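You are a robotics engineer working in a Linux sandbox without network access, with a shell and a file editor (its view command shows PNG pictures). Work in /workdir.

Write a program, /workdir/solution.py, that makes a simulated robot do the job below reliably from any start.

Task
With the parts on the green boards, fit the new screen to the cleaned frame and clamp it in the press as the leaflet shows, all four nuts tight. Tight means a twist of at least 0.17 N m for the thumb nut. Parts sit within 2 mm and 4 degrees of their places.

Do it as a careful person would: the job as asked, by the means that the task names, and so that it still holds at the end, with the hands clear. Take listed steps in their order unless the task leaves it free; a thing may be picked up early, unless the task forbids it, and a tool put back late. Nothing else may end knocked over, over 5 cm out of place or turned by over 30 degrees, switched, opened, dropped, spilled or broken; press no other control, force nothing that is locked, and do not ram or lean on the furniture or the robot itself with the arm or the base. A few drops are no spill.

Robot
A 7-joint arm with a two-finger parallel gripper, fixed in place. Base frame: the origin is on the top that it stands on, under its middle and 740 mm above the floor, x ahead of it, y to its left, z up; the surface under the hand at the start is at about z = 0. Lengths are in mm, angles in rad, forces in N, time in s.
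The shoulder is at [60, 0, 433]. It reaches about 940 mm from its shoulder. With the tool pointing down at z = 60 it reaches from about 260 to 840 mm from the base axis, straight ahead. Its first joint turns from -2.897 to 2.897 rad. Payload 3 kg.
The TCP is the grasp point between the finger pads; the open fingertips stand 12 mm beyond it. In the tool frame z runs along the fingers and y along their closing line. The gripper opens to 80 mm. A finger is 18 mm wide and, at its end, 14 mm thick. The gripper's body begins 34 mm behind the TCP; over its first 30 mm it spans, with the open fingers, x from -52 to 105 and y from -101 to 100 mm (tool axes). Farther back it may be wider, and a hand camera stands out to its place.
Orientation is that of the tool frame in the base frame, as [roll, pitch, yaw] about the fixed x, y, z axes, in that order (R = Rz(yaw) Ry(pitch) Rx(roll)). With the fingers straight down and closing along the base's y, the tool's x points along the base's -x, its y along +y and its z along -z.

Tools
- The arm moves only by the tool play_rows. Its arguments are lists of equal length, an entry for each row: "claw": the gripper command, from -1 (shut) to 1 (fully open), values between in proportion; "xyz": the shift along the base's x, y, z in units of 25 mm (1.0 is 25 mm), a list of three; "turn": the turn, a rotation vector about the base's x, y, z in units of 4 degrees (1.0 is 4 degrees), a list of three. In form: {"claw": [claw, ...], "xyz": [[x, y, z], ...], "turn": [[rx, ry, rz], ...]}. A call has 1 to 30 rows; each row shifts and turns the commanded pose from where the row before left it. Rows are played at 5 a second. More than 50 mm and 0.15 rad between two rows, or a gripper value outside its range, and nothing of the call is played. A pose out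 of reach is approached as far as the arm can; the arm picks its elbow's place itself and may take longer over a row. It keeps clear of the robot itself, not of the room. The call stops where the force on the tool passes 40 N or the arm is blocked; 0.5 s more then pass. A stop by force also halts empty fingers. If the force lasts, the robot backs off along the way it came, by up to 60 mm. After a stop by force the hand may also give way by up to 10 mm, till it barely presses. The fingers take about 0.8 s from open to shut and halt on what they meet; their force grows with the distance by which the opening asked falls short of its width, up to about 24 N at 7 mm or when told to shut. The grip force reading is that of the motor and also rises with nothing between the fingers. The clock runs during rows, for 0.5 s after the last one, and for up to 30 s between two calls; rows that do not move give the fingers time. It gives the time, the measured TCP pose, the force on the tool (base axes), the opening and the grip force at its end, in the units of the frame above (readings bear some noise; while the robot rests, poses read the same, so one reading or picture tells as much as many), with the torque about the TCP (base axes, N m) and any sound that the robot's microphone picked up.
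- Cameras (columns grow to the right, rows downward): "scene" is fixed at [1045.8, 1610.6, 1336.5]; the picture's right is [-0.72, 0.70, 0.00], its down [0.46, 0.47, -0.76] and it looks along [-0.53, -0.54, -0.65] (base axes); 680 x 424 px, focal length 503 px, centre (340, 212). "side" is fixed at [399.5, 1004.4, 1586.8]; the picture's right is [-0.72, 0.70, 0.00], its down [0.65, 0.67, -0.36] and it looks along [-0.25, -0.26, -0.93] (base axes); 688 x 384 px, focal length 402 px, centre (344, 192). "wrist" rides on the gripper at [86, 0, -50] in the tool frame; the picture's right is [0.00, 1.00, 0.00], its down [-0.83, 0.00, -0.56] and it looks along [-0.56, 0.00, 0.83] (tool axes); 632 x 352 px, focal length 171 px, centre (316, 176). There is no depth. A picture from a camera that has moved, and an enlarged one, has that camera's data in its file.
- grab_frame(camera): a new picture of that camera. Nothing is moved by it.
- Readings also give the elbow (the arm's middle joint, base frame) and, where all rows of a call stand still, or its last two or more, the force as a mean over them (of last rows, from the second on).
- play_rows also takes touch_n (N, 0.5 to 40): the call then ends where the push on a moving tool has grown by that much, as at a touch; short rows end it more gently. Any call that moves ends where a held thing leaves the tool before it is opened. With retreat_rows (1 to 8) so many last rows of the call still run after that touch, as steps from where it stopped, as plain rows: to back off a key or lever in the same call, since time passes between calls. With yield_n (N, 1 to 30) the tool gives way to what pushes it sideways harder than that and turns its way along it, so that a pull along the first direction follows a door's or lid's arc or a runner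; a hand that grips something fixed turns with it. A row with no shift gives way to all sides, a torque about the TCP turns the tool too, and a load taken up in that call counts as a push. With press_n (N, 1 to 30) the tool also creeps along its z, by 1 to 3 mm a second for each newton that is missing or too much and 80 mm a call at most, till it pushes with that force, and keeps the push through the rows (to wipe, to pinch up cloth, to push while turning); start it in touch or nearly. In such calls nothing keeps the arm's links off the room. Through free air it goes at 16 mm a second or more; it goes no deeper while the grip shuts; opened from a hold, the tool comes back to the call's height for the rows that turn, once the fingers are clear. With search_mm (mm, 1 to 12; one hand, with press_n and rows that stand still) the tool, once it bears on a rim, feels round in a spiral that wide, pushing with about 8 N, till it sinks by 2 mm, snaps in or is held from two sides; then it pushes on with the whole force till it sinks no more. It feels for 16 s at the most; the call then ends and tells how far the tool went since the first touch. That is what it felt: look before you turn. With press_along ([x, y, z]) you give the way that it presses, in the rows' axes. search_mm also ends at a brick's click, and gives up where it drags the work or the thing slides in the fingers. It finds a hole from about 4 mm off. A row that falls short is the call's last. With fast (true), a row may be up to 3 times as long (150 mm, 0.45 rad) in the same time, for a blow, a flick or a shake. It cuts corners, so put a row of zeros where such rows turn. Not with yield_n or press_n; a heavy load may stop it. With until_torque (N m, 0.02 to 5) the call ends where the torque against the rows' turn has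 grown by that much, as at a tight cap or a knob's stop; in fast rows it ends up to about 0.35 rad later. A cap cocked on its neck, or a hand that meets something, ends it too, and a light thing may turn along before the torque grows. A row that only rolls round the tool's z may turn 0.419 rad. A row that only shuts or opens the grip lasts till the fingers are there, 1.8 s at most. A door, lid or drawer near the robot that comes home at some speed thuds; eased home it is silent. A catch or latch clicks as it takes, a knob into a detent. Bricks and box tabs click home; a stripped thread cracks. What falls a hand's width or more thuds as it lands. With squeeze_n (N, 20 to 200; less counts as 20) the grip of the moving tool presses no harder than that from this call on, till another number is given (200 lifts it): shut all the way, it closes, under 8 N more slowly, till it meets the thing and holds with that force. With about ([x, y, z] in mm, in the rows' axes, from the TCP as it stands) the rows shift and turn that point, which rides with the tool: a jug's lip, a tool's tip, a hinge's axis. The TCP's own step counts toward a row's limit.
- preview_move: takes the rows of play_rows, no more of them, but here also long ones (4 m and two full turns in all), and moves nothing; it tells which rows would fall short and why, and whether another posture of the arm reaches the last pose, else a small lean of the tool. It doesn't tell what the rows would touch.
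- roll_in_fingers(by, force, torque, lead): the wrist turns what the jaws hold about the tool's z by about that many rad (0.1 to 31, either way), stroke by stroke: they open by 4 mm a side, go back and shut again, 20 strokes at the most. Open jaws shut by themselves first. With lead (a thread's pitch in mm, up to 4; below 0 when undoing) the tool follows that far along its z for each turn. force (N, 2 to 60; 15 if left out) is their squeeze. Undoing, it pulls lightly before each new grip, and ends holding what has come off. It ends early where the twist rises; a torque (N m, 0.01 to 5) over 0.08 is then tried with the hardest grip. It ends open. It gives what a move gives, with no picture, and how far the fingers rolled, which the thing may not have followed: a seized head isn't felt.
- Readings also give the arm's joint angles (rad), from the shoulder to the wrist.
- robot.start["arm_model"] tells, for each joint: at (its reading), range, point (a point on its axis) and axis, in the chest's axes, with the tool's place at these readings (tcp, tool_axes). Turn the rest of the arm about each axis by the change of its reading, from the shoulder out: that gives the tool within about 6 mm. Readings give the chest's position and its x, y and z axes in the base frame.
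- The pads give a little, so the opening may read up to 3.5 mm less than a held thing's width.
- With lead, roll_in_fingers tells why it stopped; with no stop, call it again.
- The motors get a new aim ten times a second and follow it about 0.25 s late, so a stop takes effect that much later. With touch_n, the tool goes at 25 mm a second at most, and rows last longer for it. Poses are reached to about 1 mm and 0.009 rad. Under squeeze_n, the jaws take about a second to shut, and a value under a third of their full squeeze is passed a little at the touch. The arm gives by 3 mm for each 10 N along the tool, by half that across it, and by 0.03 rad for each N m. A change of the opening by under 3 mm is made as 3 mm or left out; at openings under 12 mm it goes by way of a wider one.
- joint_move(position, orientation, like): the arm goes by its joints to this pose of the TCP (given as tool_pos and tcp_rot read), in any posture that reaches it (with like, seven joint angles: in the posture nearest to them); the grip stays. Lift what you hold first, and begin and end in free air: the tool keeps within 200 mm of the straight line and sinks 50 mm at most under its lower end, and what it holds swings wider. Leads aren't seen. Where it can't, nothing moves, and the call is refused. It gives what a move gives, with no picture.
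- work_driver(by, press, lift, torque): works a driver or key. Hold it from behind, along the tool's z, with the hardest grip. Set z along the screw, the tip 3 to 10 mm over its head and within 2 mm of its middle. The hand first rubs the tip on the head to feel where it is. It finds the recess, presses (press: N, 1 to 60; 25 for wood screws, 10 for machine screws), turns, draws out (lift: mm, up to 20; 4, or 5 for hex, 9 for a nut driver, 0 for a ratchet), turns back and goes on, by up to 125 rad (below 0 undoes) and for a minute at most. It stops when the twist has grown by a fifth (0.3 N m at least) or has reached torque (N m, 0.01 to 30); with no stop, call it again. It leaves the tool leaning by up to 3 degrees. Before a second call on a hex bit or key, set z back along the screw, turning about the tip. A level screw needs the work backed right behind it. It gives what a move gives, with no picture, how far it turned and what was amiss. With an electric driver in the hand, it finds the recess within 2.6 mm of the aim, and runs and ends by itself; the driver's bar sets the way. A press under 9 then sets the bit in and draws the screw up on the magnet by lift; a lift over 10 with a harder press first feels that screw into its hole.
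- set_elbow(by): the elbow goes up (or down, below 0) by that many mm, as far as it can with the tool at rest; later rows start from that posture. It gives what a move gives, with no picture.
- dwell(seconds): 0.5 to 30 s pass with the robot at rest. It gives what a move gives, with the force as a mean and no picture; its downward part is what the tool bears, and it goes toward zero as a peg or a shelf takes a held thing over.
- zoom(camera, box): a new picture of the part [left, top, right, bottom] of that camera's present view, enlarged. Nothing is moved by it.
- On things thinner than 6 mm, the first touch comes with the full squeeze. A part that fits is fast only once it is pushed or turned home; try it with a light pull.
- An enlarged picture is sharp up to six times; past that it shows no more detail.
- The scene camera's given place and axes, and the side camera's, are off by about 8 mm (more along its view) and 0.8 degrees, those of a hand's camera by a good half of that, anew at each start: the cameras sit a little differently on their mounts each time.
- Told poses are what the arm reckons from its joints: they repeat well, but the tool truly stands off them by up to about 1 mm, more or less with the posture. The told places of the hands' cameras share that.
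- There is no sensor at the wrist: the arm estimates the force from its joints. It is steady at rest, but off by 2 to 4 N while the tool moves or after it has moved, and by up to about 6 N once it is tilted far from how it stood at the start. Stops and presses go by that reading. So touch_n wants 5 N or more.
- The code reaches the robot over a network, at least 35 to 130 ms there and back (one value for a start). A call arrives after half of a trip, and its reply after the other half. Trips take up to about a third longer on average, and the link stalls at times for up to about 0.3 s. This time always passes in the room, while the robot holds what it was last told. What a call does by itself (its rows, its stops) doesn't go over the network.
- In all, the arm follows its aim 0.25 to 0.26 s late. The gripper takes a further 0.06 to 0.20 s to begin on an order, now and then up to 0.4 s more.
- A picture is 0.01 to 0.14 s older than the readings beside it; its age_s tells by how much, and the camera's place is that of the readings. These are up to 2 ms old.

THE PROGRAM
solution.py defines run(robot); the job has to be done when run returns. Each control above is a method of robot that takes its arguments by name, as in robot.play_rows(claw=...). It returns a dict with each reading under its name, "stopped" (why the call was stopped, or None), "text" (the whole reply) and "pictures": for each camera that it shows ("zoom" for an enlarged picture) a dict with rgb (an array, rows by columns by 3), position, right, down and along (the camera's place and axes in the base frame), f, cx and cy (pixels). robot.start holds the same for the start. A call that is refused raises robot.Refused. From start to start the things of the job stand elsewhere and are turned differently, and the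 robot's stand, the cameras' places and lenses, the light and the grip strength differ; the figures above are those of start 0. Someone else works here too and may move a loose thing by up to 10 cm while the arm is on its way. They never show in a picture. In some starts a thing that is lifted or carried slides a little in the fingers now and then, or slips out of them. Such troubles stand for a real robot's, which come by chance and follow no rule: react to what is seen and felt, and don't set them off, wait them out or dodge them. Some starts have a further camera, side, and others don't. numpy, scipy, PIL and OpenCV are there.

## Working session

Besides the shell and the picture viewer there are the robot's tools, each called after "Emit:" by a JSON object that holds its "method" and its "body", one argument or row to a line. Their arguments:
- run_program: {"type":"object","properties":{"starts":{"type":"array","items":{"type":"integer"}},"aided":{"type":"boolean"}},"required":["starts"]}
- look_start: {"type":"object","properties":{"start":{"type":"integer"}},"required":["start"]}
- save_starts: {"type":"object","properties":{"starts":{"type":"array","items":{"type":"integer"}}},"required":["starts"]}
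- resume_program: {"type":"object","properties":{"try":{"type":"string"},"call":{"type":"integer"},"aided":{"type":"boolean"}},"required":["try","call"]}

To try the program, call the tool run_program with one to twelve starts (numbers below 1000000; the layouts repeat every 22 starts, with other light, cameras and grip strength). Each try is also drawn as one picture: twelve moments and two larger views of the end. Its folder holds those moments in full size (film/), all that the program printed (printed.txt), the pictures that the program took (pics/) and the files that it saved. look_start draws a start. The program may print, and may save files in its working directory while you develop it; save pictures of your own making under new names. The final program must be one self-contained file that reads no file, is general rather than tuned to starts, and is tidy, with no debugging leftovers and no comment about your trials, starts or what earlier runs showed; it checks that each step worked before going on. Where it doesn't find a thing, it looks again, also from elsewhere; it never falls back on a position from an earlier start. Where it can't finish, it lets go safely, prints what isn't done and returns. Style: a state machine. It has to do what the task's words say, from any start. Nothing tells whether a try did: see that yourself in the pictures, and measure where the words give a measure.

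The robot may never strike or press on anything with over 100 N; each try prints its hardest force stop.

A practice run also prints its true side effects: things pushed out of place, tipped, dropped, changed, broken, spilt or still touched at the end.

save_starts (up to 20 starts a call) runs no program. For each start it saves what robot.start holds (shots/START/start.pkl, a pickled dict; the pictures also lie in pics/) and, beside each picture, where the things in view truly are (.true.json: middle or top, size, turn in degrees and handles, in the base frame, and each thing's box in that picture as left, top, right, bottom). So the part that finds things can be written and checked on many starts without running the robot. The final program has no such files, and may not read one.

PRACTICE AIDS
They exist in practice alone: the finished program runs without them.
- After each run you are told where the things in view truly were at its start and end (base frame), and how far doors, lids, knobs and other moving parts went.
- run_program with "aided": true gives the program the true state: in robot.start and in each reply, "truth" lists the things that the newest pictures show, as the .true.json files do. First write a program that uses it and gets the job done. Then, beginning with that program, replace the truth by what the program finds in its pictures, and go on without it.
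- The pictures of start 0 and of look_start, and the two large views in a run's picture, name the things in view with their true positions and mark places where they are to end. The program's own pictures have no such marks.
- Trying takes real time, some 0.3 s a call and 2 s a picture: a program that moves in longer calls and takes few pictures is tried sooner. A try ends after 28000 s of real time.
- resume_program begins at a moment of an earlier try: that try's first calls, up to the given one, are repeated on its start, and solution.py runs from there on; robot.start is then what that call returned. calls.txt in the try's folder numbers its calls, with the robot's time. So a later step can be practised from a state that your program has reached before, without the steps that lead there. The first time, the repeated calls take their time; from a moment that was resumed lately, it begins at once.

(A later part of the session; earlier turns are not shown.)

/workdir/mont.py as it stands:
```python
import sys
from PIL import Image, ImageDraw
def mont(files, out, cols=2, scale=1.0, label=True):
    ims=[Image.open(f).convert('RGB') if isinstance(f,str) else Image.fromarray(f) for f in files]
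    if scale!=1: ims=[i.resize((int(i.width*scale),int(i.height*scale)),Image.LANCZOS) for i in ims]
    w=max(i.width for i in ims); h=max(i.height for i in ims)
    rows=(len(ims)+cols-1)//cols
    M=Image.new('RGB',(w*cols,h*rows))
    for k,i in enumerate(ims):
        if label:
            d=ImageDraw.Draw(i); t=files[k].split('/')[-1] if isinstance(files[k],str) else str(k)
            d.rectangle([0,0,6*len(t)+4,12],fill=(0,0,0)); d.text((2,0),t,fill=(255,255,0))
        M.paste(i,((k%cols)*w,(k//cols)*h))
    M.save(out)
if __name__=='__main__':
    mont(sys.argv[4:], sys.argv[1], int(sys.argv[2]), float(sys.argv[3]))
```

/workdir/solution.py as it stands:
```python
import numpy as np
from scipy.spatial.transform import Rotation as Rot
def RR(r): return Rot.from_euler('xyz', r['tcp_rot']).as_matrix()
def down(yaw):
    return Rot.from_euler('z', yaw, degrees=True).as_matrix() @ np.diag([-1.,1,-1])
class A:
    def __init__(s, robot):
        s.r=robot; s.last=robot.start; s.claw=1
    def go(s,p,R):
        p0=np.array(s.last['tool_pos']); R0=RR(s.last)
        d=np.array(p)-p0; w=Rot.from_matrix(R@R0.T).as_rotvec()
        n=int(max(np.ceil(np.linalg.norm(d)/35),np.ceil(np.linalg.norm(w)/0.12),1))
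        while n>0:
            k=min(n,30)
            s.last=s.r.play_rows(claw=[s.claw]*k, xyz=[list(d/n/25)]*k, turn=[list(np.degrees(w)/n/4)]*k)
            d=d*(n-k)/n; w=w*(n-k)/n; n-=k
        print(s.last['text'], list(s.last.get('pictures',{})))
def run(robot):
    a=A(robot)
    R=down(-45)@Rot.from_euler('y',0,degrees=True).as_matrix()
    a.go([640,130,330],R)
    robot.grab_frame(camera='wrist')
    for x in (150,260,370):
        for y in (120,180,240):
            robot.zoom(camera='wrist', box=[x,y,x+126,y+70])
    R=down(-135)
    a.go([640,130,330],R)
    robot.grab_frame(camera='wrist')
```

Emit:
{"method": "run_program", "body": {
  "starts": [0],
  "aided": true
}}

```text
start 0: the program ran to its end; ended at 7 s after 13 calls; force stops 0; side effects: none; picture: runs/003_start0/film.png
truly, at the start (base frame, mm): cleaned phone frame middle [680.0, 449.0, 17.0], turned -140.0 degrees; selfie camera middle [399.0, 128.0, 15.0], turned -135.0 degrees; earpiece middle [364.0, 93.0, 15.0], turned -135.0 degrees; replacement screen middle [730.0, 390.0, 14.0], turned -140.0 degrees; pressure pad middle [535.0, -5.0, 17.0], turned -45.0 degrees; press plate middle [802.0, 364.0, 29.0], turned -122.0 degrees; end stop middle [487.0, 237.0, 9.0], turned -176.0 degrees; end stop middle [451.0, -63.0, 13.0], turned 85.0 degrees; stop sleeve middle [528.0, 278.0, 8.0], turned -15.0 degrees; stop sleeve middle [609.0, 43.0, 8.0], turned 64.0 degrees; stop sleeve middle [478.0, 144.0, 8.0], turned -2.0 degrees; stop sleeve middle [615.0, 104.0, 8.0], turned -170.0 degrees; thumb nut middle [720.0, 110.0, 8.0], turned -21.0 degrees; thumb nut middle [772.0, 155.0, 8.0], turned -173.0 degrees; thumb nut middle [540.0, 346.0, 8.0], turned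 -110.0 degrees; thumb nut middle [437.0, 180.0, 12.0], turned -47.0 degrees
truly, at the end (base frame, mm): cleaned phone frame middle [680.0, 449.0, 17.0], turned -140.0 degrees; replacement screen middle [730.0, 390.0, 14.0], turned -140.0 degrees; pressure pad middle [535.0, -5.0, 17.0], turned -45.0 degrees; press plate middle [802.0, 364.0, 29.0], turned -122.0 degrees; end stop middle [487.0, 237.0, 9.0], turned -176.0 degrees; end stop middle [451.0, -63.0, 13.0], turned 85.0 degrees; stop sleeve middle [528.0, 278.0, 8.0], turned -15.0 degrees; stop sleeve middle [609.0, 43.0, 8.0], turned 64.0 degrees; stop sleeve middle [478.0, 144.0, 8.0], turned -2.0 degrees; stop sleeve middle [615.0, 104.0, 8.0], turned -170.0 degrees; thumb nut middle [720.0, 110.0, 8.0], turned -21.0 degrees; thumb nut middle [772.0, 155.0, 8.0], turned -173.0 degrees; thumb nut middle [540.0, 346.0, 8.0], turned -110.0 degrees; thumb nut middle [437.0, 180.0, 12.0], turned -47.0 degrees; leaflet middle [816.0, -2.0, 133.0], turned -135.0 degrees; wide green parts board middle [448.0, 9.0, 7.0], turned -135.0 degrees
t: 2.0
tool_pos: [639.9, 130.3, 329.7]
tcp_rot: [-3.136, 0.0, 2.353]
ft_force: [1.2, -1.1, 0.3]
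ft_torque: [0.23, 0.13, 0.15]
opening: 80.0
finger_force: 0.2
joint angles: [0.374, 0.255, -0.159, 2.011, 0.049, 0.885, 0.977]
elbow: [211.9, 45.9, 717.9]
joints allow a turn about the tool's z of: [1.222, -4.712]
chest position: [-0.0, -0.0, 433.1]
chest axes: [[1.0, 0.0, 0.0], [0.0, 1.0, 0.0], [0.0, 0.0, 1.0]] []
t: 6.9
tool_pos: [640.2, 129.6, 330.3]
tcp_rot: [3.133, -0.004, 0.792]
ft_force: [0.8, -1.1, 0.0]
ft_torque: [0.18, -0.02, 0.02]
opening: 80.0
finger_force: 0.1
joint angles: [1.365, 0.712, -1.304, 1.969, 0.784, 1.091, 2.066]
elbow: [183.1, 201.9, 658.1]
joints allow a turn about the tool's z of: [0.0, -6.109]
chest position: [-0.0, -0.0, 433.1]
chest axes: [[1.0, 0.0001, 0.0], [-0.0001, 1.0, 0.0], [0.0, 0.0, 1.0]] []
```

```bash
cd /workdir; ls runs/003_start0/pics; python3 mont.py v/a.png 3 0.9 runs/003_start0/pics/0{01,02,03,04,05,06,07,08,09,10,11}_*.png
```

```text
000_scene.json
000_scene.png
000_side.json
000_side.png
000_wrist.json
000_wrist.png
002_wrist.json
002_wrist.png
003_zoom.json
003_zoom.png
004_zoom.json
004_zoom.png
005_zoom.json
005_zoom.png
006_zoom.json
006_zoom.png
007_zoom.json
007_zoom.png
008_zoom.json
008_zoom.png
009_zoom.json
009_zoom.png
010_zoom.json
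010_zoom.png
011_zoom.json
011_zoom.png
014_wrist.json
014_wrist.pngTraceback (most recent call last):
  File "/workdir/mont.py", line 16, in <module>
    mont(sys.argv[4:], sys.argv[1], int(sys.argv[2]), float(sys.argv[3]))
    ~~~~^^^^^^^^^^^^^^^^^^^^^^^^^^^^^^^^^^^^^^^^^^^^^^^^^^^^^^^^^^^^^^^^^
  File "/workdir/mont.py", line 4, in mont
    ims=[Image.open(f).convert('RGB') if isinstance(f,str) else Image.fromarray(f) for f in files]
         ~~~~~~~~~~^^^
    fp = builtins.open(filename, "rb")
FileNotFoundError: [Errno 2] No such file or directory: 'runs/003_start0/pics/001_*.png'
```

View /workdir/v/a.png

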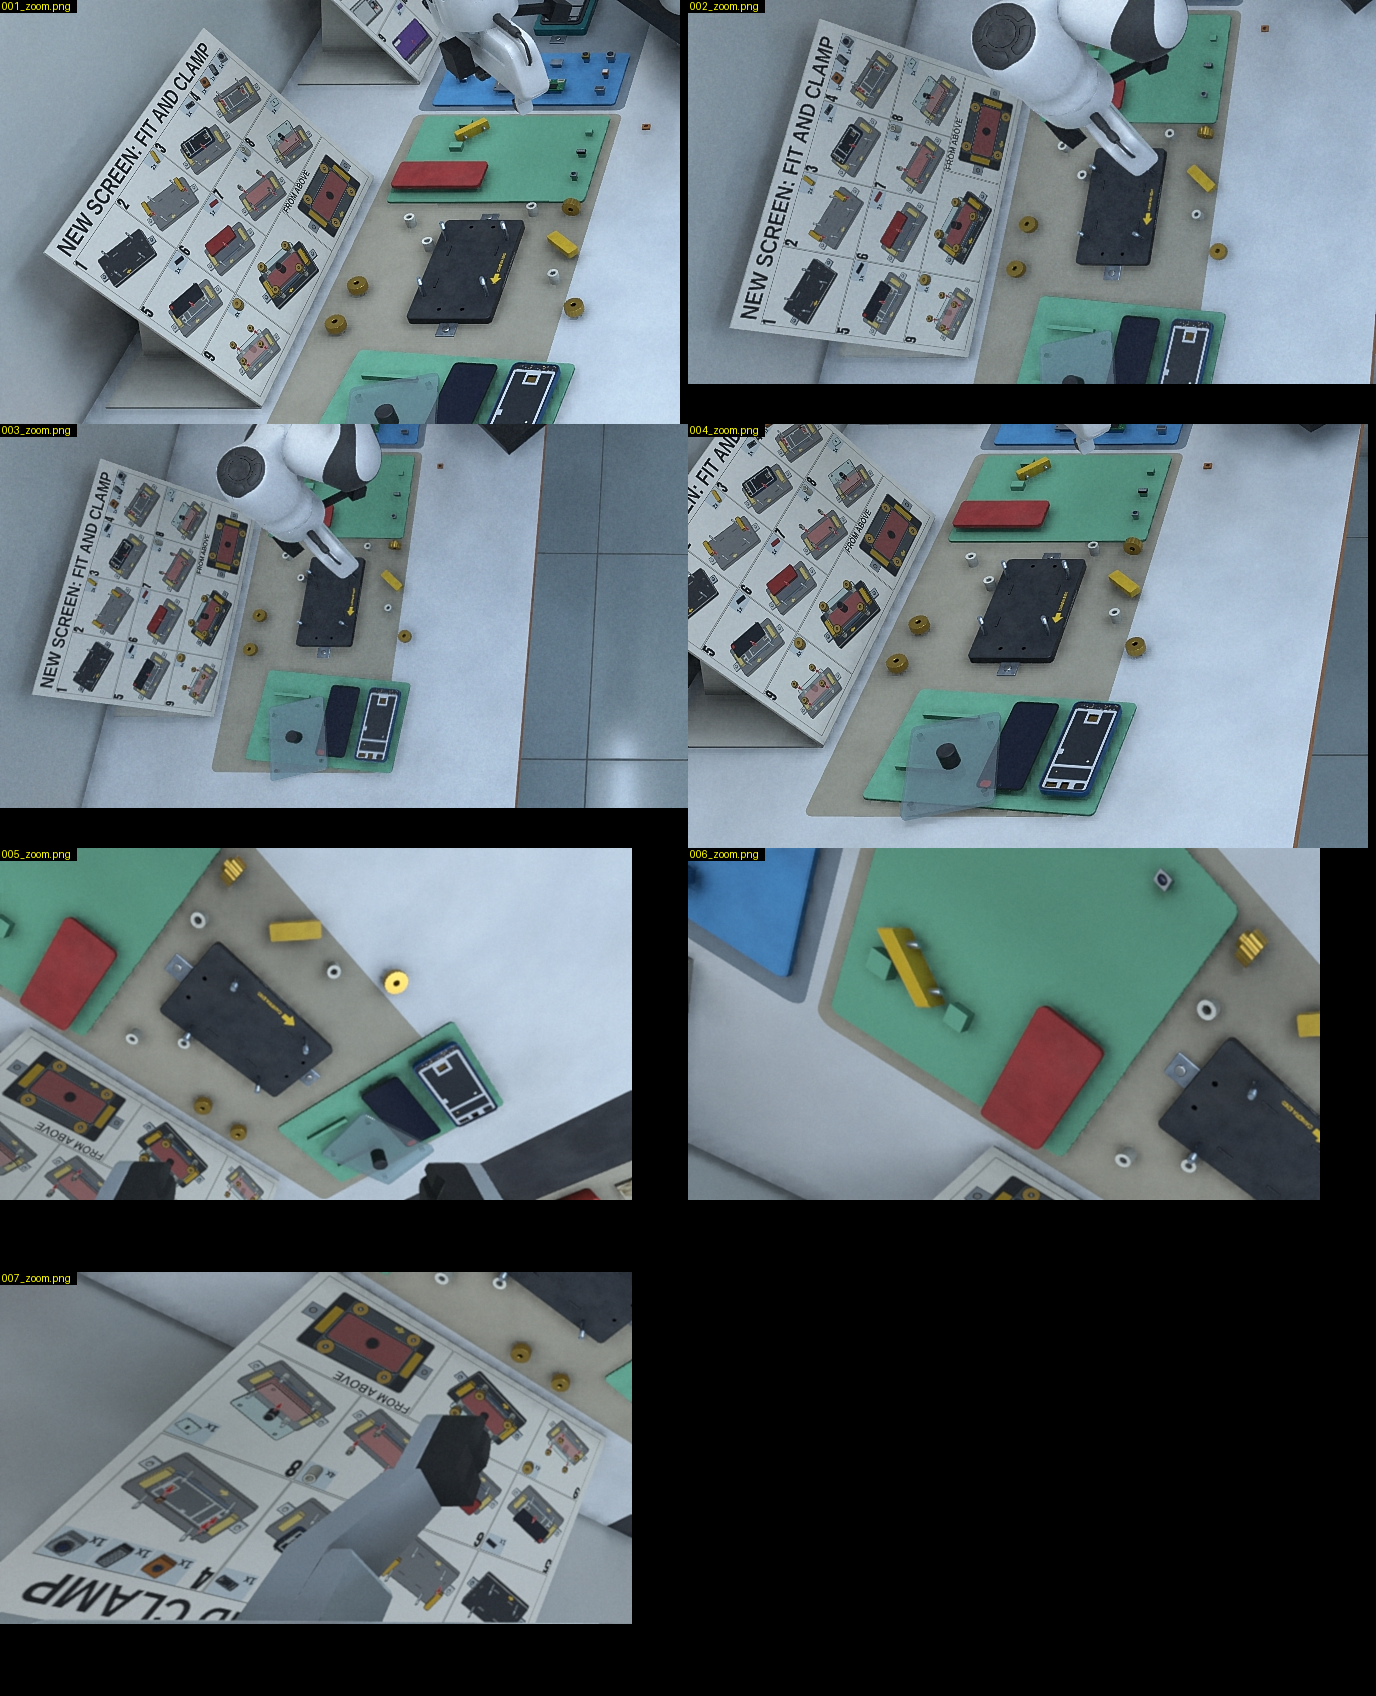

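```bash
cd /workdir; python3 mont.py v/a.png 2 1 runs/003_start0/pics/002_wrist.png runs/003_start0/pics/007_zoom.png
```

```text
(no output)
```

View /workdir/v/a.png

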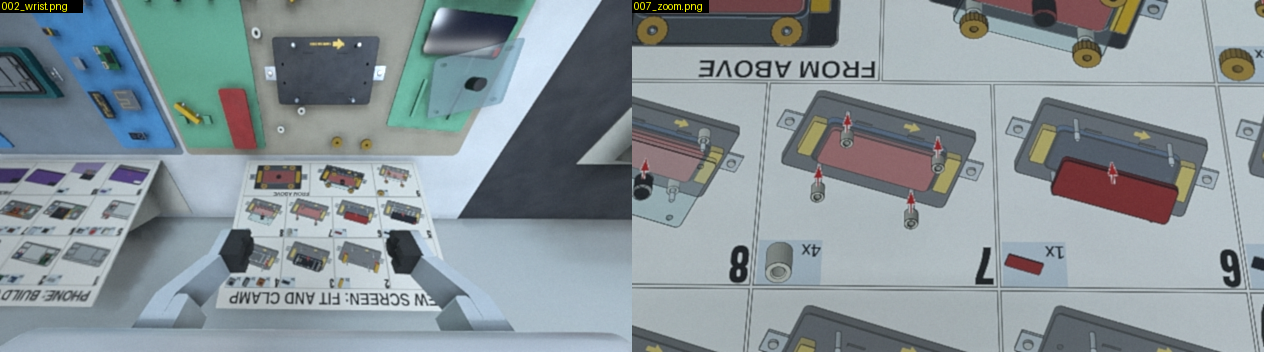

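```bash
cd /workdir; python3 - <<'EOF'
s=open('solution.py').read()
s=s[:s.index('def run')]
s+='''
def cam_pose(R, campos):
    return np.array(campos)-R@np.array([86,0,-50.])
def zoom_at(robot, pic, P, w):
    d=np.array(P)-pic['position']; z=d@pic['along']
    u=pic['cx']+pic['f']*(d@pic['right'])/z; v=pic['cy']+pic['f']*(d@pic['down'])/z
    h=w*352/632
    return robot.zoom(camera='wrist', box=[int(u-w/2),int(v-h/2),int(u+w/2),int(v+h/2)])
def run(robot):
    a=A(robot)
    c=np.array([816,-2,133.]); u=np.array([-1,-1,0])/2**.5; f=np.array([1,-1,0])/2**.5
    up=f*193+np.array([0,0,265]); up/=np.linalg.norm(up); n=np.cross(u,up)
    print(n)
    R=down(-45)@Rot.from_euler('y',-8,degrees=True).as_matrix()
    al=R@np.array([-.56,0,.83])
    print(al)
    for j in (1,0,-1):
      for i in (-1.5,-.5,.5,1.5):
        P=c+u*i*103+up*(j*95-14)
        a.go(cam_pose(R,P-al*215+f*-30), R)
        pic=robot.grab_frame(camera='wrist')['pictures']['wrist']
        zoom_at(robot,pic,P,135)
'''
open('solution.py','w').write(s)
EOF
```

```text
(no output)
```

Emit:
{"method": "run_program", "body": {
  "starts": [0]
}}

```text
start 0: the program ran to its end; ended at 24 s after 36 calls; force stops 0; side effects: none; picture: runs/004_start0/film.png
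truly, at the start (base frame, mm): cleaned phone frame middle [680.0, 449.0, 17.0], turned -140.0 degrees; selfie camera middle [399.0, 128.0, 15.0], turned -135.0 degrees; earpiece middle [364.0, 93.0, 15.0], turned -135.0 degrees; replacement screen middle [730.0, 390.0, 14.0], turned -140.0 degrees; pressure pad middle [535.0, -5.0, 17.0], turned -45.0 degrees; press plate middle [802.0, 364.0, 29.0], turned -122.0 degrees; end stop middle [487.0, 237.0, 9.0], turned -176.0 degrees; end stop middle [451.0, -63.0, 13.0], turned 85.0 degrees; stop sleeve middle [528.0, 278.0, 8.0], turned -15.0 degrees; stop sleeve middle [609.0, 43.0, 8.0], turned 64.0 degrees; stop sleeve middle [478.0, 144.0, 8.0], turned -2.0 degrees; stop sleeve middle [615.0, 104.0, 8.0], turned -170.0 degrees; thumb nut middle [720.0, 110.0, 8.0], turned -21.0 degrees; thumb nut middle [772.0, 155.0, 8.0], turned -173.0 degrees; thumb nut middle [540.0, 346.0, 8.0], turned -110.0 degrees; thumb nut middle [437.0, 180.0, 12.0], turned -47.0 degrees
truly, at the end (base frame, mm): cleaned phone frame middle [680.0, 449.0, 17.0], turned -140.0 degrees; replacement screen middle [730.0, 390.0, 14.0], turned -140.0 degrees; pressure pad middle [535.0, -5.0, 17.0], turned -45.0 degrees; press plate middle [802.0, 364.0, 29.0], turned -122.0 degrees; end stop middle [487.0, 237.0, 9.0], turned -176.0 degrees; end stop middle [451.0, -63.0, 13.0], turned 85.0 degrees; stop sleeve middle [609.0, 43.0, 8.0], turned 64.0 degrees; stop sleeve middle [615.0, 104.0, 8.0], turned -170.0 degrees; thumb nut middle [720.0, 110.0, 8.0], turned -21.0 degrees; thumb nut middle [772.0, 155.0, 8.0], turned -173.0 degrees; thumb nut middle [540.0, 346.0, 8.0], turned -110.0 degrees; thumb nut middle [437.0, 180.0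, 12.0], turned -47.0 degrees; leaflet middle [816.0, -2.0, 133.0], turned -135.0 degrees; wide green parts board middle [448.0, 9.0, 7.0], turned -135.0 degrees; board cover plate middle [351.0, -129.0, 14.0], turned -135.0 degrees; camera glass middle [389.0, -198.0, 15.0], turned -135.0 degrees
.9
tool_pos: [716.6, 26.0, 243.2]
tcp_rot: [-3.14, 0.136, 2.354]
ft_force: [1.0, -1.5, 0.6]
ft_torque: [0.2, 0.24, 0.13]
opening: 80.0
finger_force: 0.0
joint angles: [0.255, 0.532, -0.213, 1.871, 0.005, 0.661, 0.857]
elbow: [286.9, 40.9, 664.0]
joints allow a turn about the tool's z of: [1.745, -5.061]
chest position: [-0.0, -0.0, 433.1]
chest axes: [[1.0, -0.0001, 0.0], [0.0001, 1.0, 0.0], [0.0, 0.0, 1.0]] []
t: 16.4
tool_pos: [642.2, -47.5, 244.6]
tcp_rot: [-3.141, 0.145, 2.356]
ft_force: [2.1, -2.0, -0.5]
ft_torque: [0.24, 0.24, 0.23]
opening: 80.0
finger_force: 0.1
joint angles: [0.19, 0.351, -0.258, 2.178, -0.019, 0.517, 0.754]
elbow: [244.0, 13.9, 702.1]
joints allow a turn about the tool's z of: [1.92, -5.061]
chest position: [-0.0, -0.0, 433.1]
chest axes: [[1.0, 0.0, 0.0], [0.0, 1.0, 0.0], [0.0, 0.0, 1.0]] []
t: 19.3
tool_pos: [822.9, 210.4, 167.6]
tcp_rot: [-3.138, 0.142, 2.361]
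ft_force: [0.3, -2.4, -1.4]
ft_torque: [0.27, -0.08, -0.04]
opening: 80.0
finger_force: 0.1
joint angles: [0.384, 1.119, -0.157, 1.011, 0.017, 0.955, 1.091]
elbow: [360.9, 107.8, 498.0]
joints allow a turn about the tool's z of: [1.047, -5.061]
chest position: [-0.0, -0.0, 433.1]
chest axes: [[1.0, 0.0001, 0.0], [-0.0001, 1.0, 0.0], [0.0, 0.0, 1.0]] []
t: 20.9
tool_pos: [748.9, 137.0, 167.2]
tcp_rot: [3.131, 0.136, 2.353]
ft_force: [1.5, -1.2, -0.5]
ft_torque: [0.31, 0.32, -0.06]
opening: 80.0
finger_force: 0.1
joint angles: [0.363, 0.792, -0.173, 1.632, 0.017, 0.646, 1.021]
elbow: [328.9, 86.9, 597.0]
joints allow a turn about the tool's z of: [1.396, -5.236]
chest position: [-0.0, -0.0, 433.1]
chest axes: [[1.0, 0.0, 0.0], [0.0, 1.0, 0.0], [0.0, 0.0, 1.0]] []
t: 22.4
tool_pos: [676.0, 66.2, 166.9]
tcp_rot: [-3.14, 0.14, 2.356]
ft_force: [1.1, -1.3, -0.8]
ft_torque: [0.37, 0.15, 0.26]
opening: 80.0
finger_force: 0.1
joint angles: [0.325, 0.6, -0.202, 2.004, 0.0, 0.468, 0.948]
elbow: [298.0, 62.2, 648.0]
joints allow a turn about the tool's z of: [1.745, -5.236]
chest position: [-0.0, -0.0, 433.1]
chest axes: [[1.0, 0.0, 0.0], [0.0, 1.0, 0.0], [0.0, 0.0, 1.0]] []
t: 23.9
tool_pos: [603.9, -8.3, 167.7]
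tcp_rot: [-3.14, 0.139, 2.354]
ft_force: [1.8, -0.5, -1.0]
ft_torque: [0.0, 0.14, -0.12]
opening: 80.0
finger_force: 0.0
joint angles: [0.243, 0.449, -0.232, 2.297, -0.012, 0.314, 0.836]
elbow: [268.1, 31.8, 683.0]
joints allow a turn about the tool's z of: [1.92, -5.236]
chest position: [-0.0, -0.0, 433.1]
chest axes: [[1.0, 0.0, 0.0], [0.0, 1.0, 0.0], [0.0, 0.0, 1.0]] []
```

```bash
cd /workdir; python3 - <<'EOF'
import glob, numpy as np
from PIL import Image
from mont import mont
fs=sorted(glob.glob('runs/004_start0/pics/*zoom.png'))
ims=[np.ascontiguousarray(np.array(Image.open(f).convert('RGB'))[::-1,::-1][:,90:-90]) for f in fs]
mont(ims,'v/a.png',4,1)
for k in (3,): Image.fromarray(ims[k]).resize((452*3,352*3),Image.LANCZOS).save('v/b.png')
EOF
```

```text
(no output)
```

View /workdir/v/a.png

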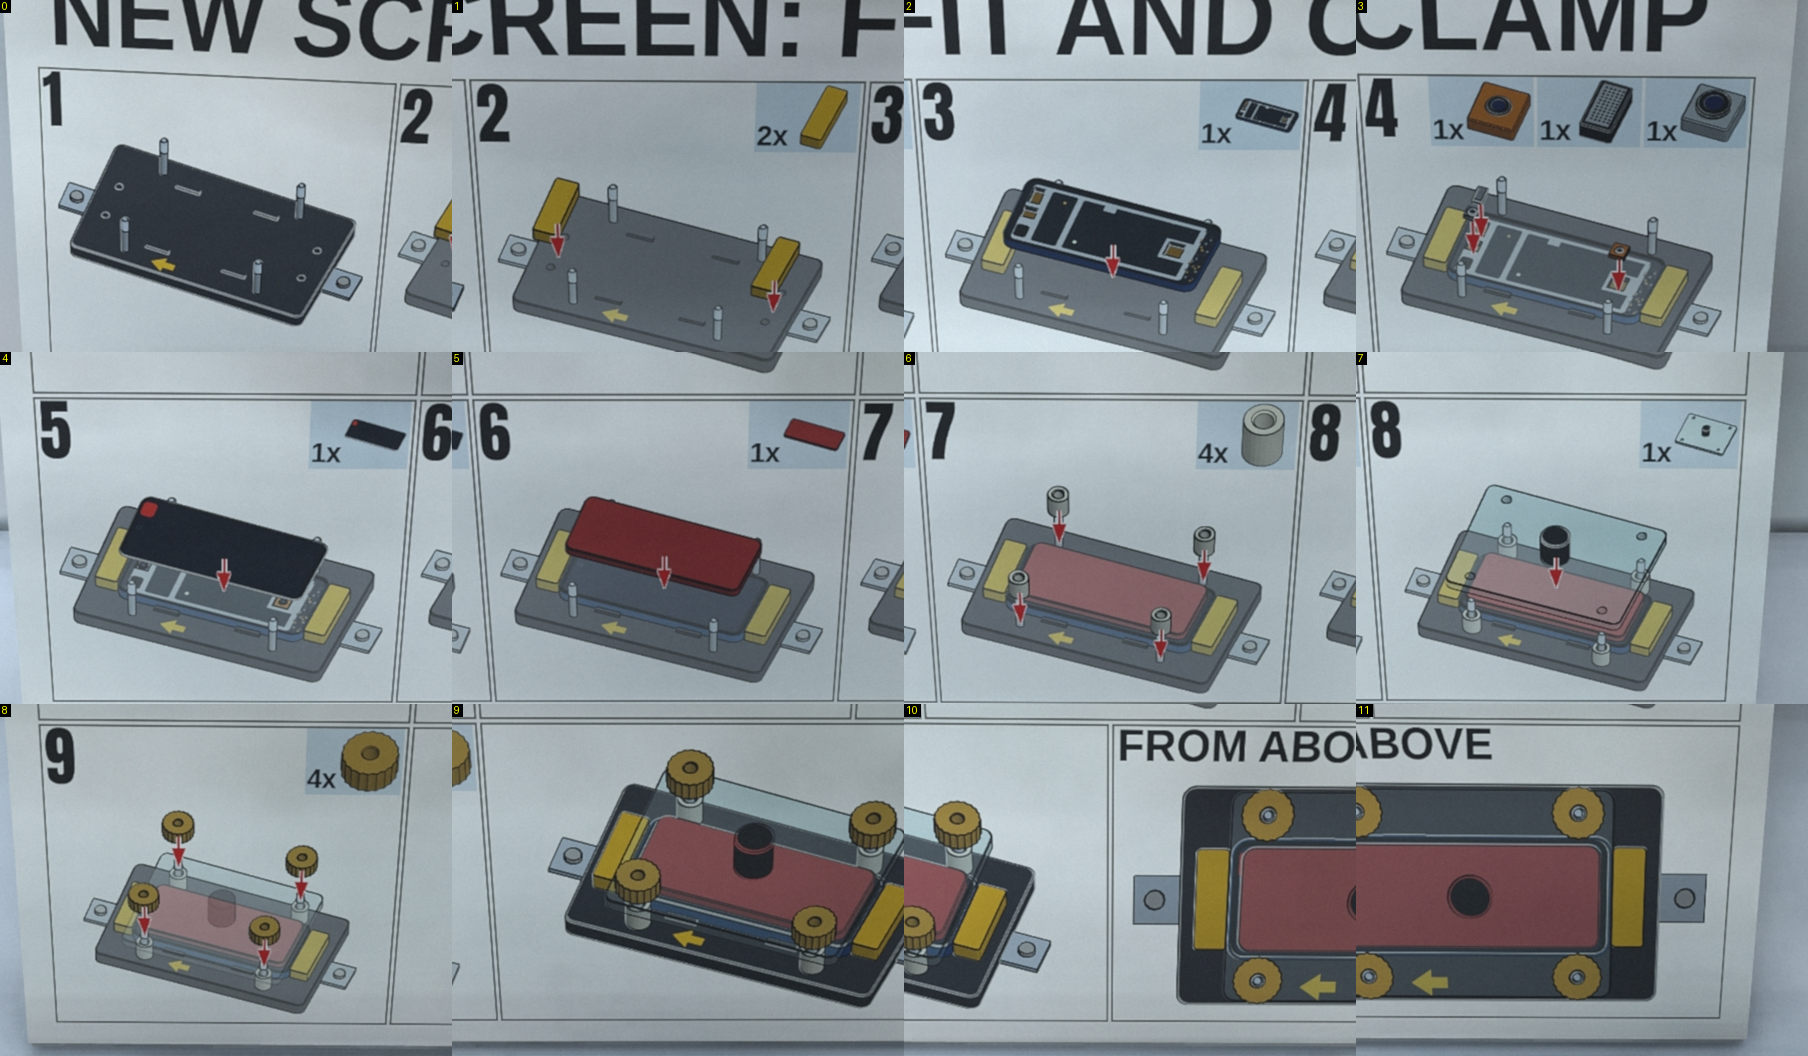

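View /workdir/v/b.png

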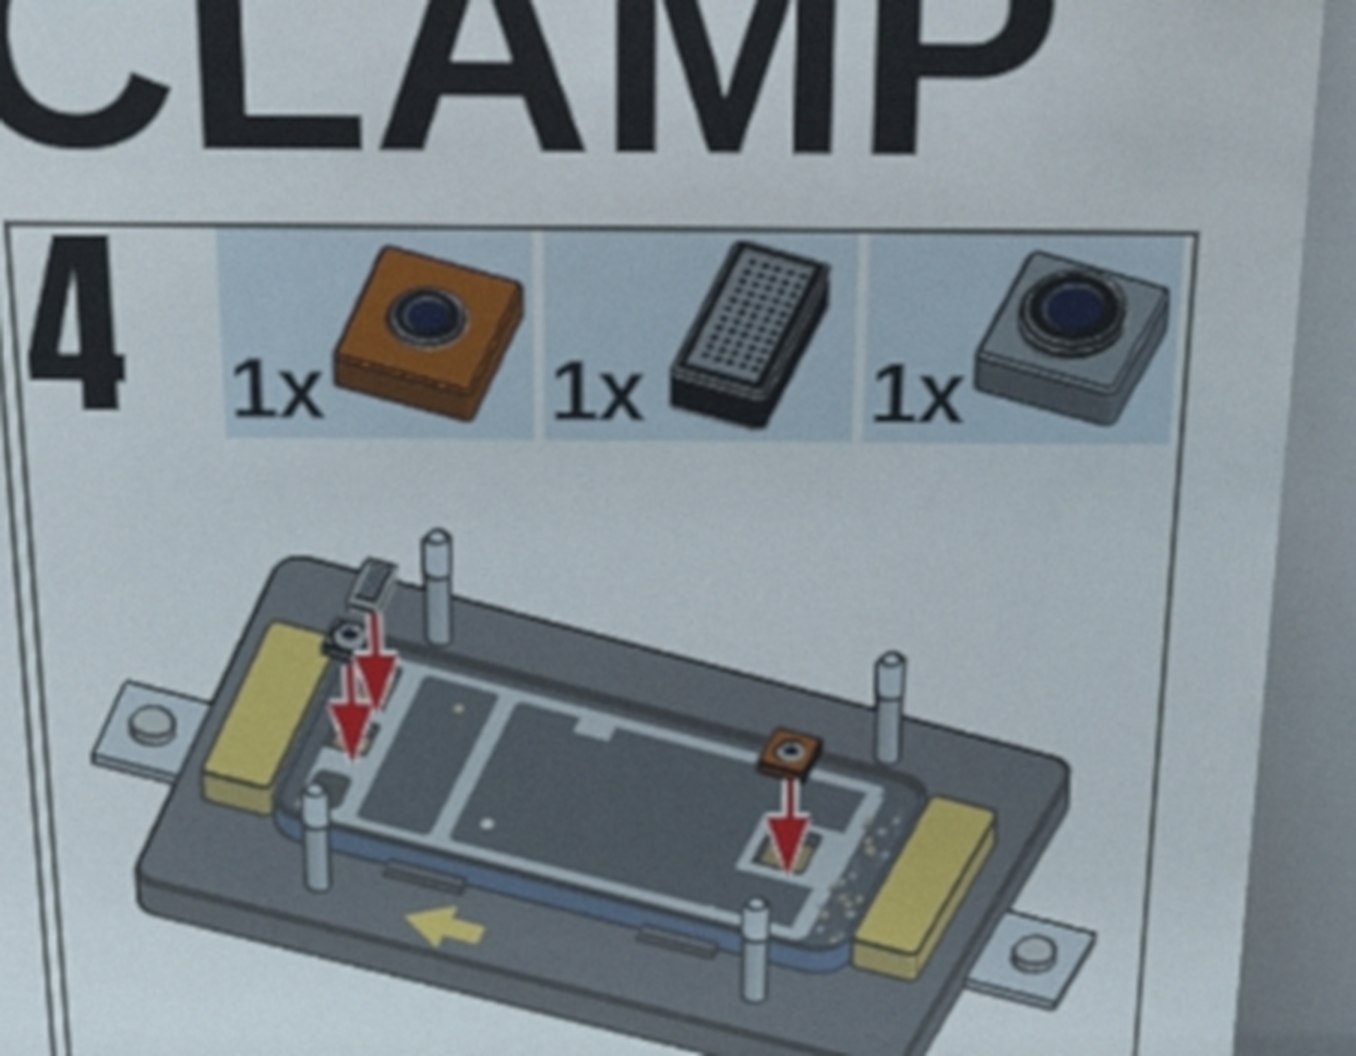

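```bash
cd /workdir; python3 - <<'EOF'
import pickle, json, numpy as np
from mont import mont
ims=[]
for i in range(20):
    s=pickle.load(open(f'shots/{i}/start.pkl','rb'))
    ims.append(s['pictures']['scene']['rgb'])
    seen={}
    for c in ['scene','wrist','side']:
        try: t=json.load(open(f'shots/{i}/pics/000_{c}.true.json'))
        except: continue
        for th in t['things']:
            seen[(th['name'],tuple(th['centre']))]=th
    odd=[f"{th['name']}:{th['tilt']}@{th['foot_top_z']}" for th in seen.values() if th['tilt']>2]
    fr=[th for th in seen.values() if 'frame' in th['name']]
    pd=[th for th in seen.values() if 'pad' in th['name']]
    print(i, s['tool_pos'], list(s['pictures'])[2:], np.round(s['pictures']['scene']['position']), 'frame',[(f['centre'],f['yaw']) for f in fr],'pad',[(f['centre'],f['yaw']) for f in pd], odd)
mont(ims,'v/a.png',4,0.7)
EOF
```

```text
0 [507.5, 236.3, 291.6] ['side'] [1046. 1611. 1336.] frame [([680.0, 449.0, 17.0], -140.0)] pad [([535.0, -5.0, 17.0], -45.0)] ['end stop:90@[5.0, 21.0]', 'thumb nut:90@[-5.0, 28.0]']
1 [390.3, 396.8, 262.8] ['side'] [ 557. 2060. 1378.] frame [([625.0, 561.0, 17.0], -126.0)] pad [([563.0, 104.0, 17.0], -43.0)] []
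2 [313.1, 370.0, 325.2] ['side'] [-716. 1693. 1460.] frame [([215.0, 680.0, 17.0], -93.0)] pad [([380.0, 220.0, 17.0], 0.0)] []
3 [508.9, 233.4, 297.6] ['side'] [-470. 1285. 1465.] frame [([111.0, 723.0, 17.0], -76.0)] pad [([382.0, 325.0, 17.0], 0.0)] []
4 [444.8, -193.5, 326.6] ['side'] [ 375. 1432. 1403.] frame [([625.0, 434.0, 17.0], -149.0)] pad [([429.0, -40.0, 17.0], -45.0)] ['replacement screen:9@[10.0, 33.0]', 'press plate:9@[0.0, 46.0]', 'thumb nut:43@[-6.0, 27.0]']
5 [202.8, 387.3, 260.6] ['side'] [ 648. 1543. 1068.] frame [([628.0, 414.0, 17.0], -147.0)] pad [([429.0, -40.0, 17.0], -45.0)] ['end stop:3@[5.0, 24.0]']
6 [339.3, 429.9, 326.6] ['side'] [ 600. 1520. 1293.] frame [([657.0, 547.0, 17.0], -133.0)] pad [([535.0, 66.0, 17.0], -45.0)] ['stop sleeve:90@[-3.0, 16.0]']
7 [424.3, 286.0, 352.3] ['side'] [ 739. 1156. 1426.] frame [([663.0, 550.0, 17.0], -138.0)] pad [([500.0, 101.0, 17.0], -45.0)] ['end stop:90@[0.0, 16.0]', 'stop sleeve:90@[-3.0, 16.0]']
8 [335.5, 337.3, 354.5] ['side'] [-378. 1619. 1035.] frame [([223.0, 739.0, 17.0], -92.0)] pad [([382.0, 325.0, 17.0], 0.0)] ['stop sleeve:90@[-3.0, 16.0]']
9 [371.4, 261.5, 354.2] ['side'] [ 545. 1415. 1322.] frame [([571.0, 475.0, 17.0], -135.0)] pad [([465.0, -5.0, 17.0], -45.0)] ['stop sleeve:90@[0.0, 14.0]']
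10 [-107.6, 530.9, 293.2] ['side'] [-1170.  1710.  1377.] frame [([177.0, 783.0, 17.0], -90.0)] pad [([332.0, 375.0, 17.0], 0.0)] []
11 [476.0, -90.9, 269.1] ['side'] [  66. 2060. 1488.] frame [([563.0, 472.0, 17.0], -120.0)] pad [([500.0, 30.0, 17.0], -45.0)] ['press plate:6@[0.0, 49.0]']
12 [506.5, 39.1, 306.8] ['side'] [  48. 2200. 1383.] frame [([684.0, 544.0, 17.0], -144.0)] pad [([500.0, 101.0, 17.0], -45.0)] []
13 [391.1, 377.2, 265.5] ['side'] [-1206.  1760.  1322.] frame [([110.0, 774.0, 17.0], -61.0)] pad [([382.0, 425.0, 17.0], 0.0)] []
14 [324.5, 337.8, 267.8] ['side'] [ 751. 1253. 1341.] frame [([588.0, 602.0, 17.0], -128.0)] pad [([488.0, 109.0, 17.0], -47.0)] []
15 [287.6, 390.4, 354.2] ['side'] [ 697. 1785. 1409.] frame [([698.0, 416.0, 17.0], -143.0)] pad [([500.0, -40.0, 17.0], -45.0)] ['press plate:5@[0.0, 46.0]']
16 [390.7, 287.4, 258.4] ['side'] [-1183.  2112.  1476.] frame [([139.0, 791.0, 17.0], -103.0)] pad [([393.0, 324.0, 17.0], 1.0)] ['press plate:6@[0.0, 44.0]', 'end stop:90@[0.0, 16.0]']
17 [-1.8, 460.0, 314.9] ['side'] [-635. 1936. 1221.] frame [([130.0, 732.0, 17.0], -79.0)] pad [([391.0, 321.0, 17.0], 0.0)] []
18 [282.6, 393.7, 299.5] ['side'] [ 680. 1362. 1316.] frame [([628.0, 438.0, 17.0], -112.0)] pad [([480.0, 38.0, 17.0], -47.0)] ['fingerprint reader:37@[0.0, 10.0]', 'replacement screen:8@[10.0, 31.0]', 'press plate:8@[0.0, 53.0]']
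19 [495.8, -259.8, 261.8] ['side'] [1433. -969. 1024.] frame [([485.0, -686.0, 17.0], 133.0)] pad [([30.0, -500.0, 17.0], -135.0)] []
```

View /workdir/v/a.png

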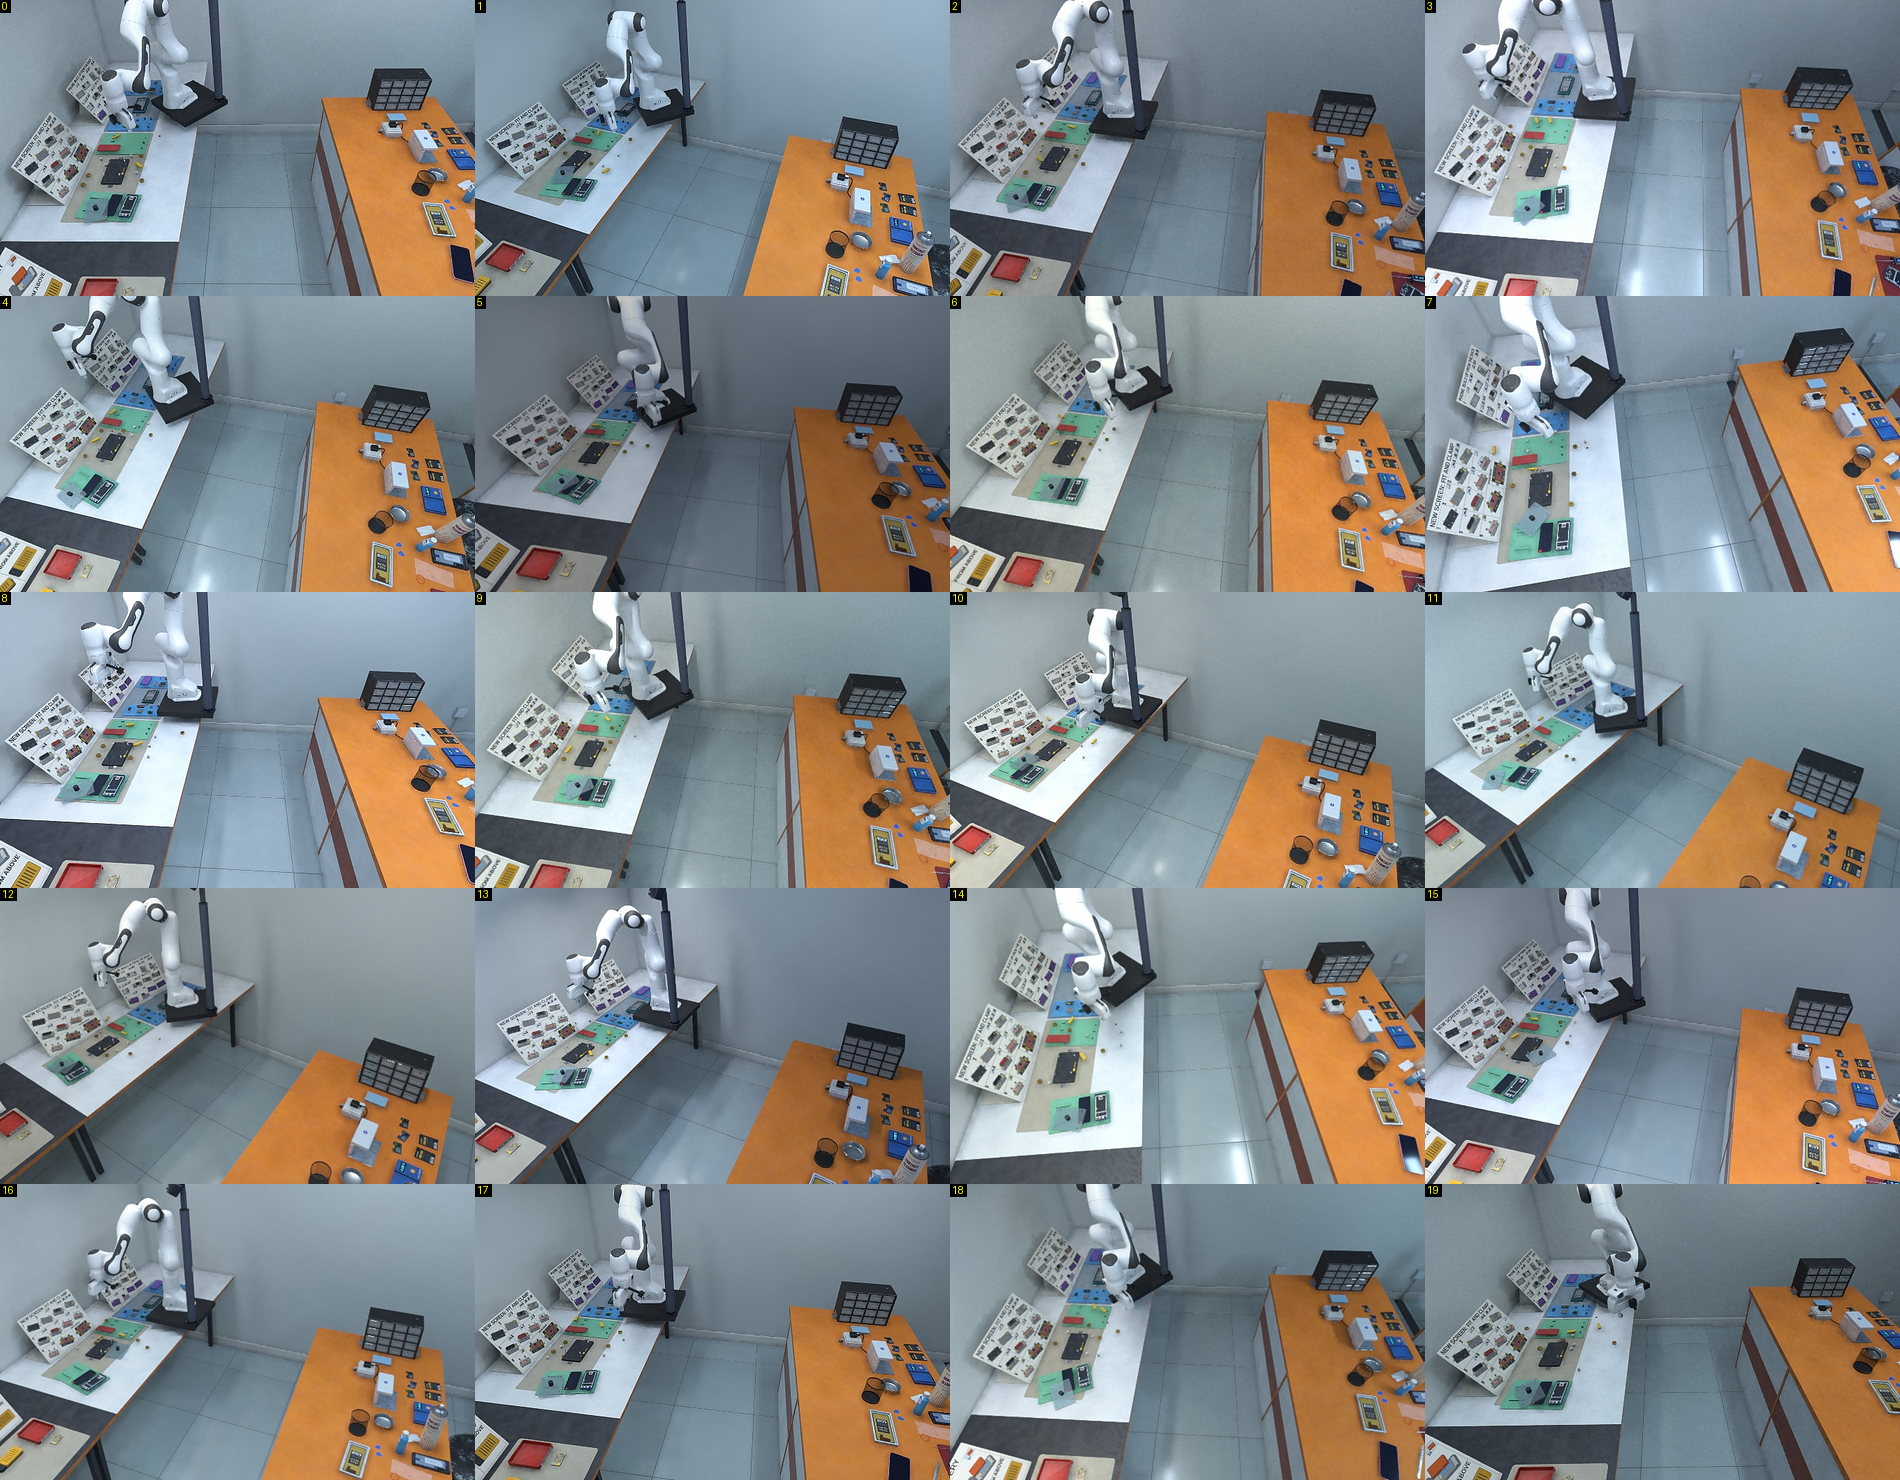

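```bash
cd /workdir; cat > pre.py <<'EOF'
import numpy as np, pickle, time
from scipy.spatial.transform import Rotation as Rot
np.set_printoptions(precision=2, suppress=True, linewidth=160)
def RR(r): return Rot.from_euler('xyz', r['tcp_rot']).as_matrix()
def down(yaw, pitch=0):
    return Rot.from_euler('z', yaw, degrees=True).as_matrix() @ np.diag([-1.,1,-1]) @ Rot.from_euler('y',pitch,degrees=True).as_matrix()
class A:
    def __init__(s, robot):
        s.r=robot; s.last=robot.start; s.claw=1; s.log=[]; s.truth={}
        s.note(robot.start)
    def note(s,r):
        for t in r.get('truth',{}) if isinstance(r.get('truth',[]),list) else r['truth']['things']:
            s.truth[(t['name'],tuple(t['centre']))]=t
    def T(s,name): return [t for t in s.truth.values() if name in t['name']]
    def go(s,p,R,v=35,**k):
        p0=np.array(s.last['tool_pos']); R0=RR(s.last)
        d=np.array(p)-p0; w=Rot.from_matrix(R@R0.T).as_rotvec()
        n=int(max(np.ceil(np.linalg.norm(d)/v),np.ceil(np.linalg.norm(w)/0.12),1))
        while n>0:
            m=min(n,30)
            s.last=s.r.play_rows(claw=[s.claw]*m, xyz=[list(d/n/25)]*m, turn=[list(np.degrees(w)/n/4)]*m,**k)
            d=d*(n-m)/n; w=w*(n-m)/n; n-=m
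        if s.last['stopped']: print('STOP',s.last['stopped'])
        return s.last
    def pic(s,box=None):
        r=s.r.grab_frame(camera='wrist') if box is None else s.r.zoom(camera='wrist',box=box)
        s.note(r); p=list(r['pictures'].values())[0]
        s.log.append(dict(pic=p,pose={k:v for k,v in s.last.items() if k not in('pictures','truth')}))
        return p
    def cam(s):
        R=RR(s.last); Rc=R@np.array([[0,1,0],[-.827,0,-.5621],[-.5621,0,.827]]).T
        return np.array(s.last['tool_pos'])+R@np.array([85.4,0,-50.8]),Rc
    def look(s,P,w):
        c,Rc=s.cam(); d=Rc.T@(np.array(P)-c); u=316+171.1*d[0]/d[2]; v=176+171.1*d[1]/d[2]; h=w*352/632
        u=np.clip(u,w/2,632-w/2); v=np.clip(v,h/2,352-h/2)
        return s.pic([float(u-w/2),float(v-h/2),float(u+w/2),float(v+h/2)])
    def save(s): pickle.dump(dict(log=s.log,truth=list(s.truth.values())),open('log.pkl','wb'))
EOF
cat pre.py > solution.py; cat >> solution.py <<'EOF'
def run(robot):
    a=A(robot); t0=time.time()
    pad=a.T('pad')[0]; yaw=round(pad['yaw']/45)*45
    f=np.array([np.cos(np.radians(yaw)),np.sin(np.radians(yaw)),0]); u=np.array([-f[1],f[0],0])
    c=np.array(pad['centre'])*[1,1,0]-f*70
    a.go(np.array(a.last['tool_pos'])*[1,1,0]+[0,0,340],RR(a.last))
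    for k,h in ((0,300),(170,300),(340,300)):
        p=c+u*k+[0,0,h]
        a.go(p,down(yaw,-15))
        a.pic([126,0,506,212])
    a.save()
    print(time.time()-t0)
EOF
```

```text
(no output)
```

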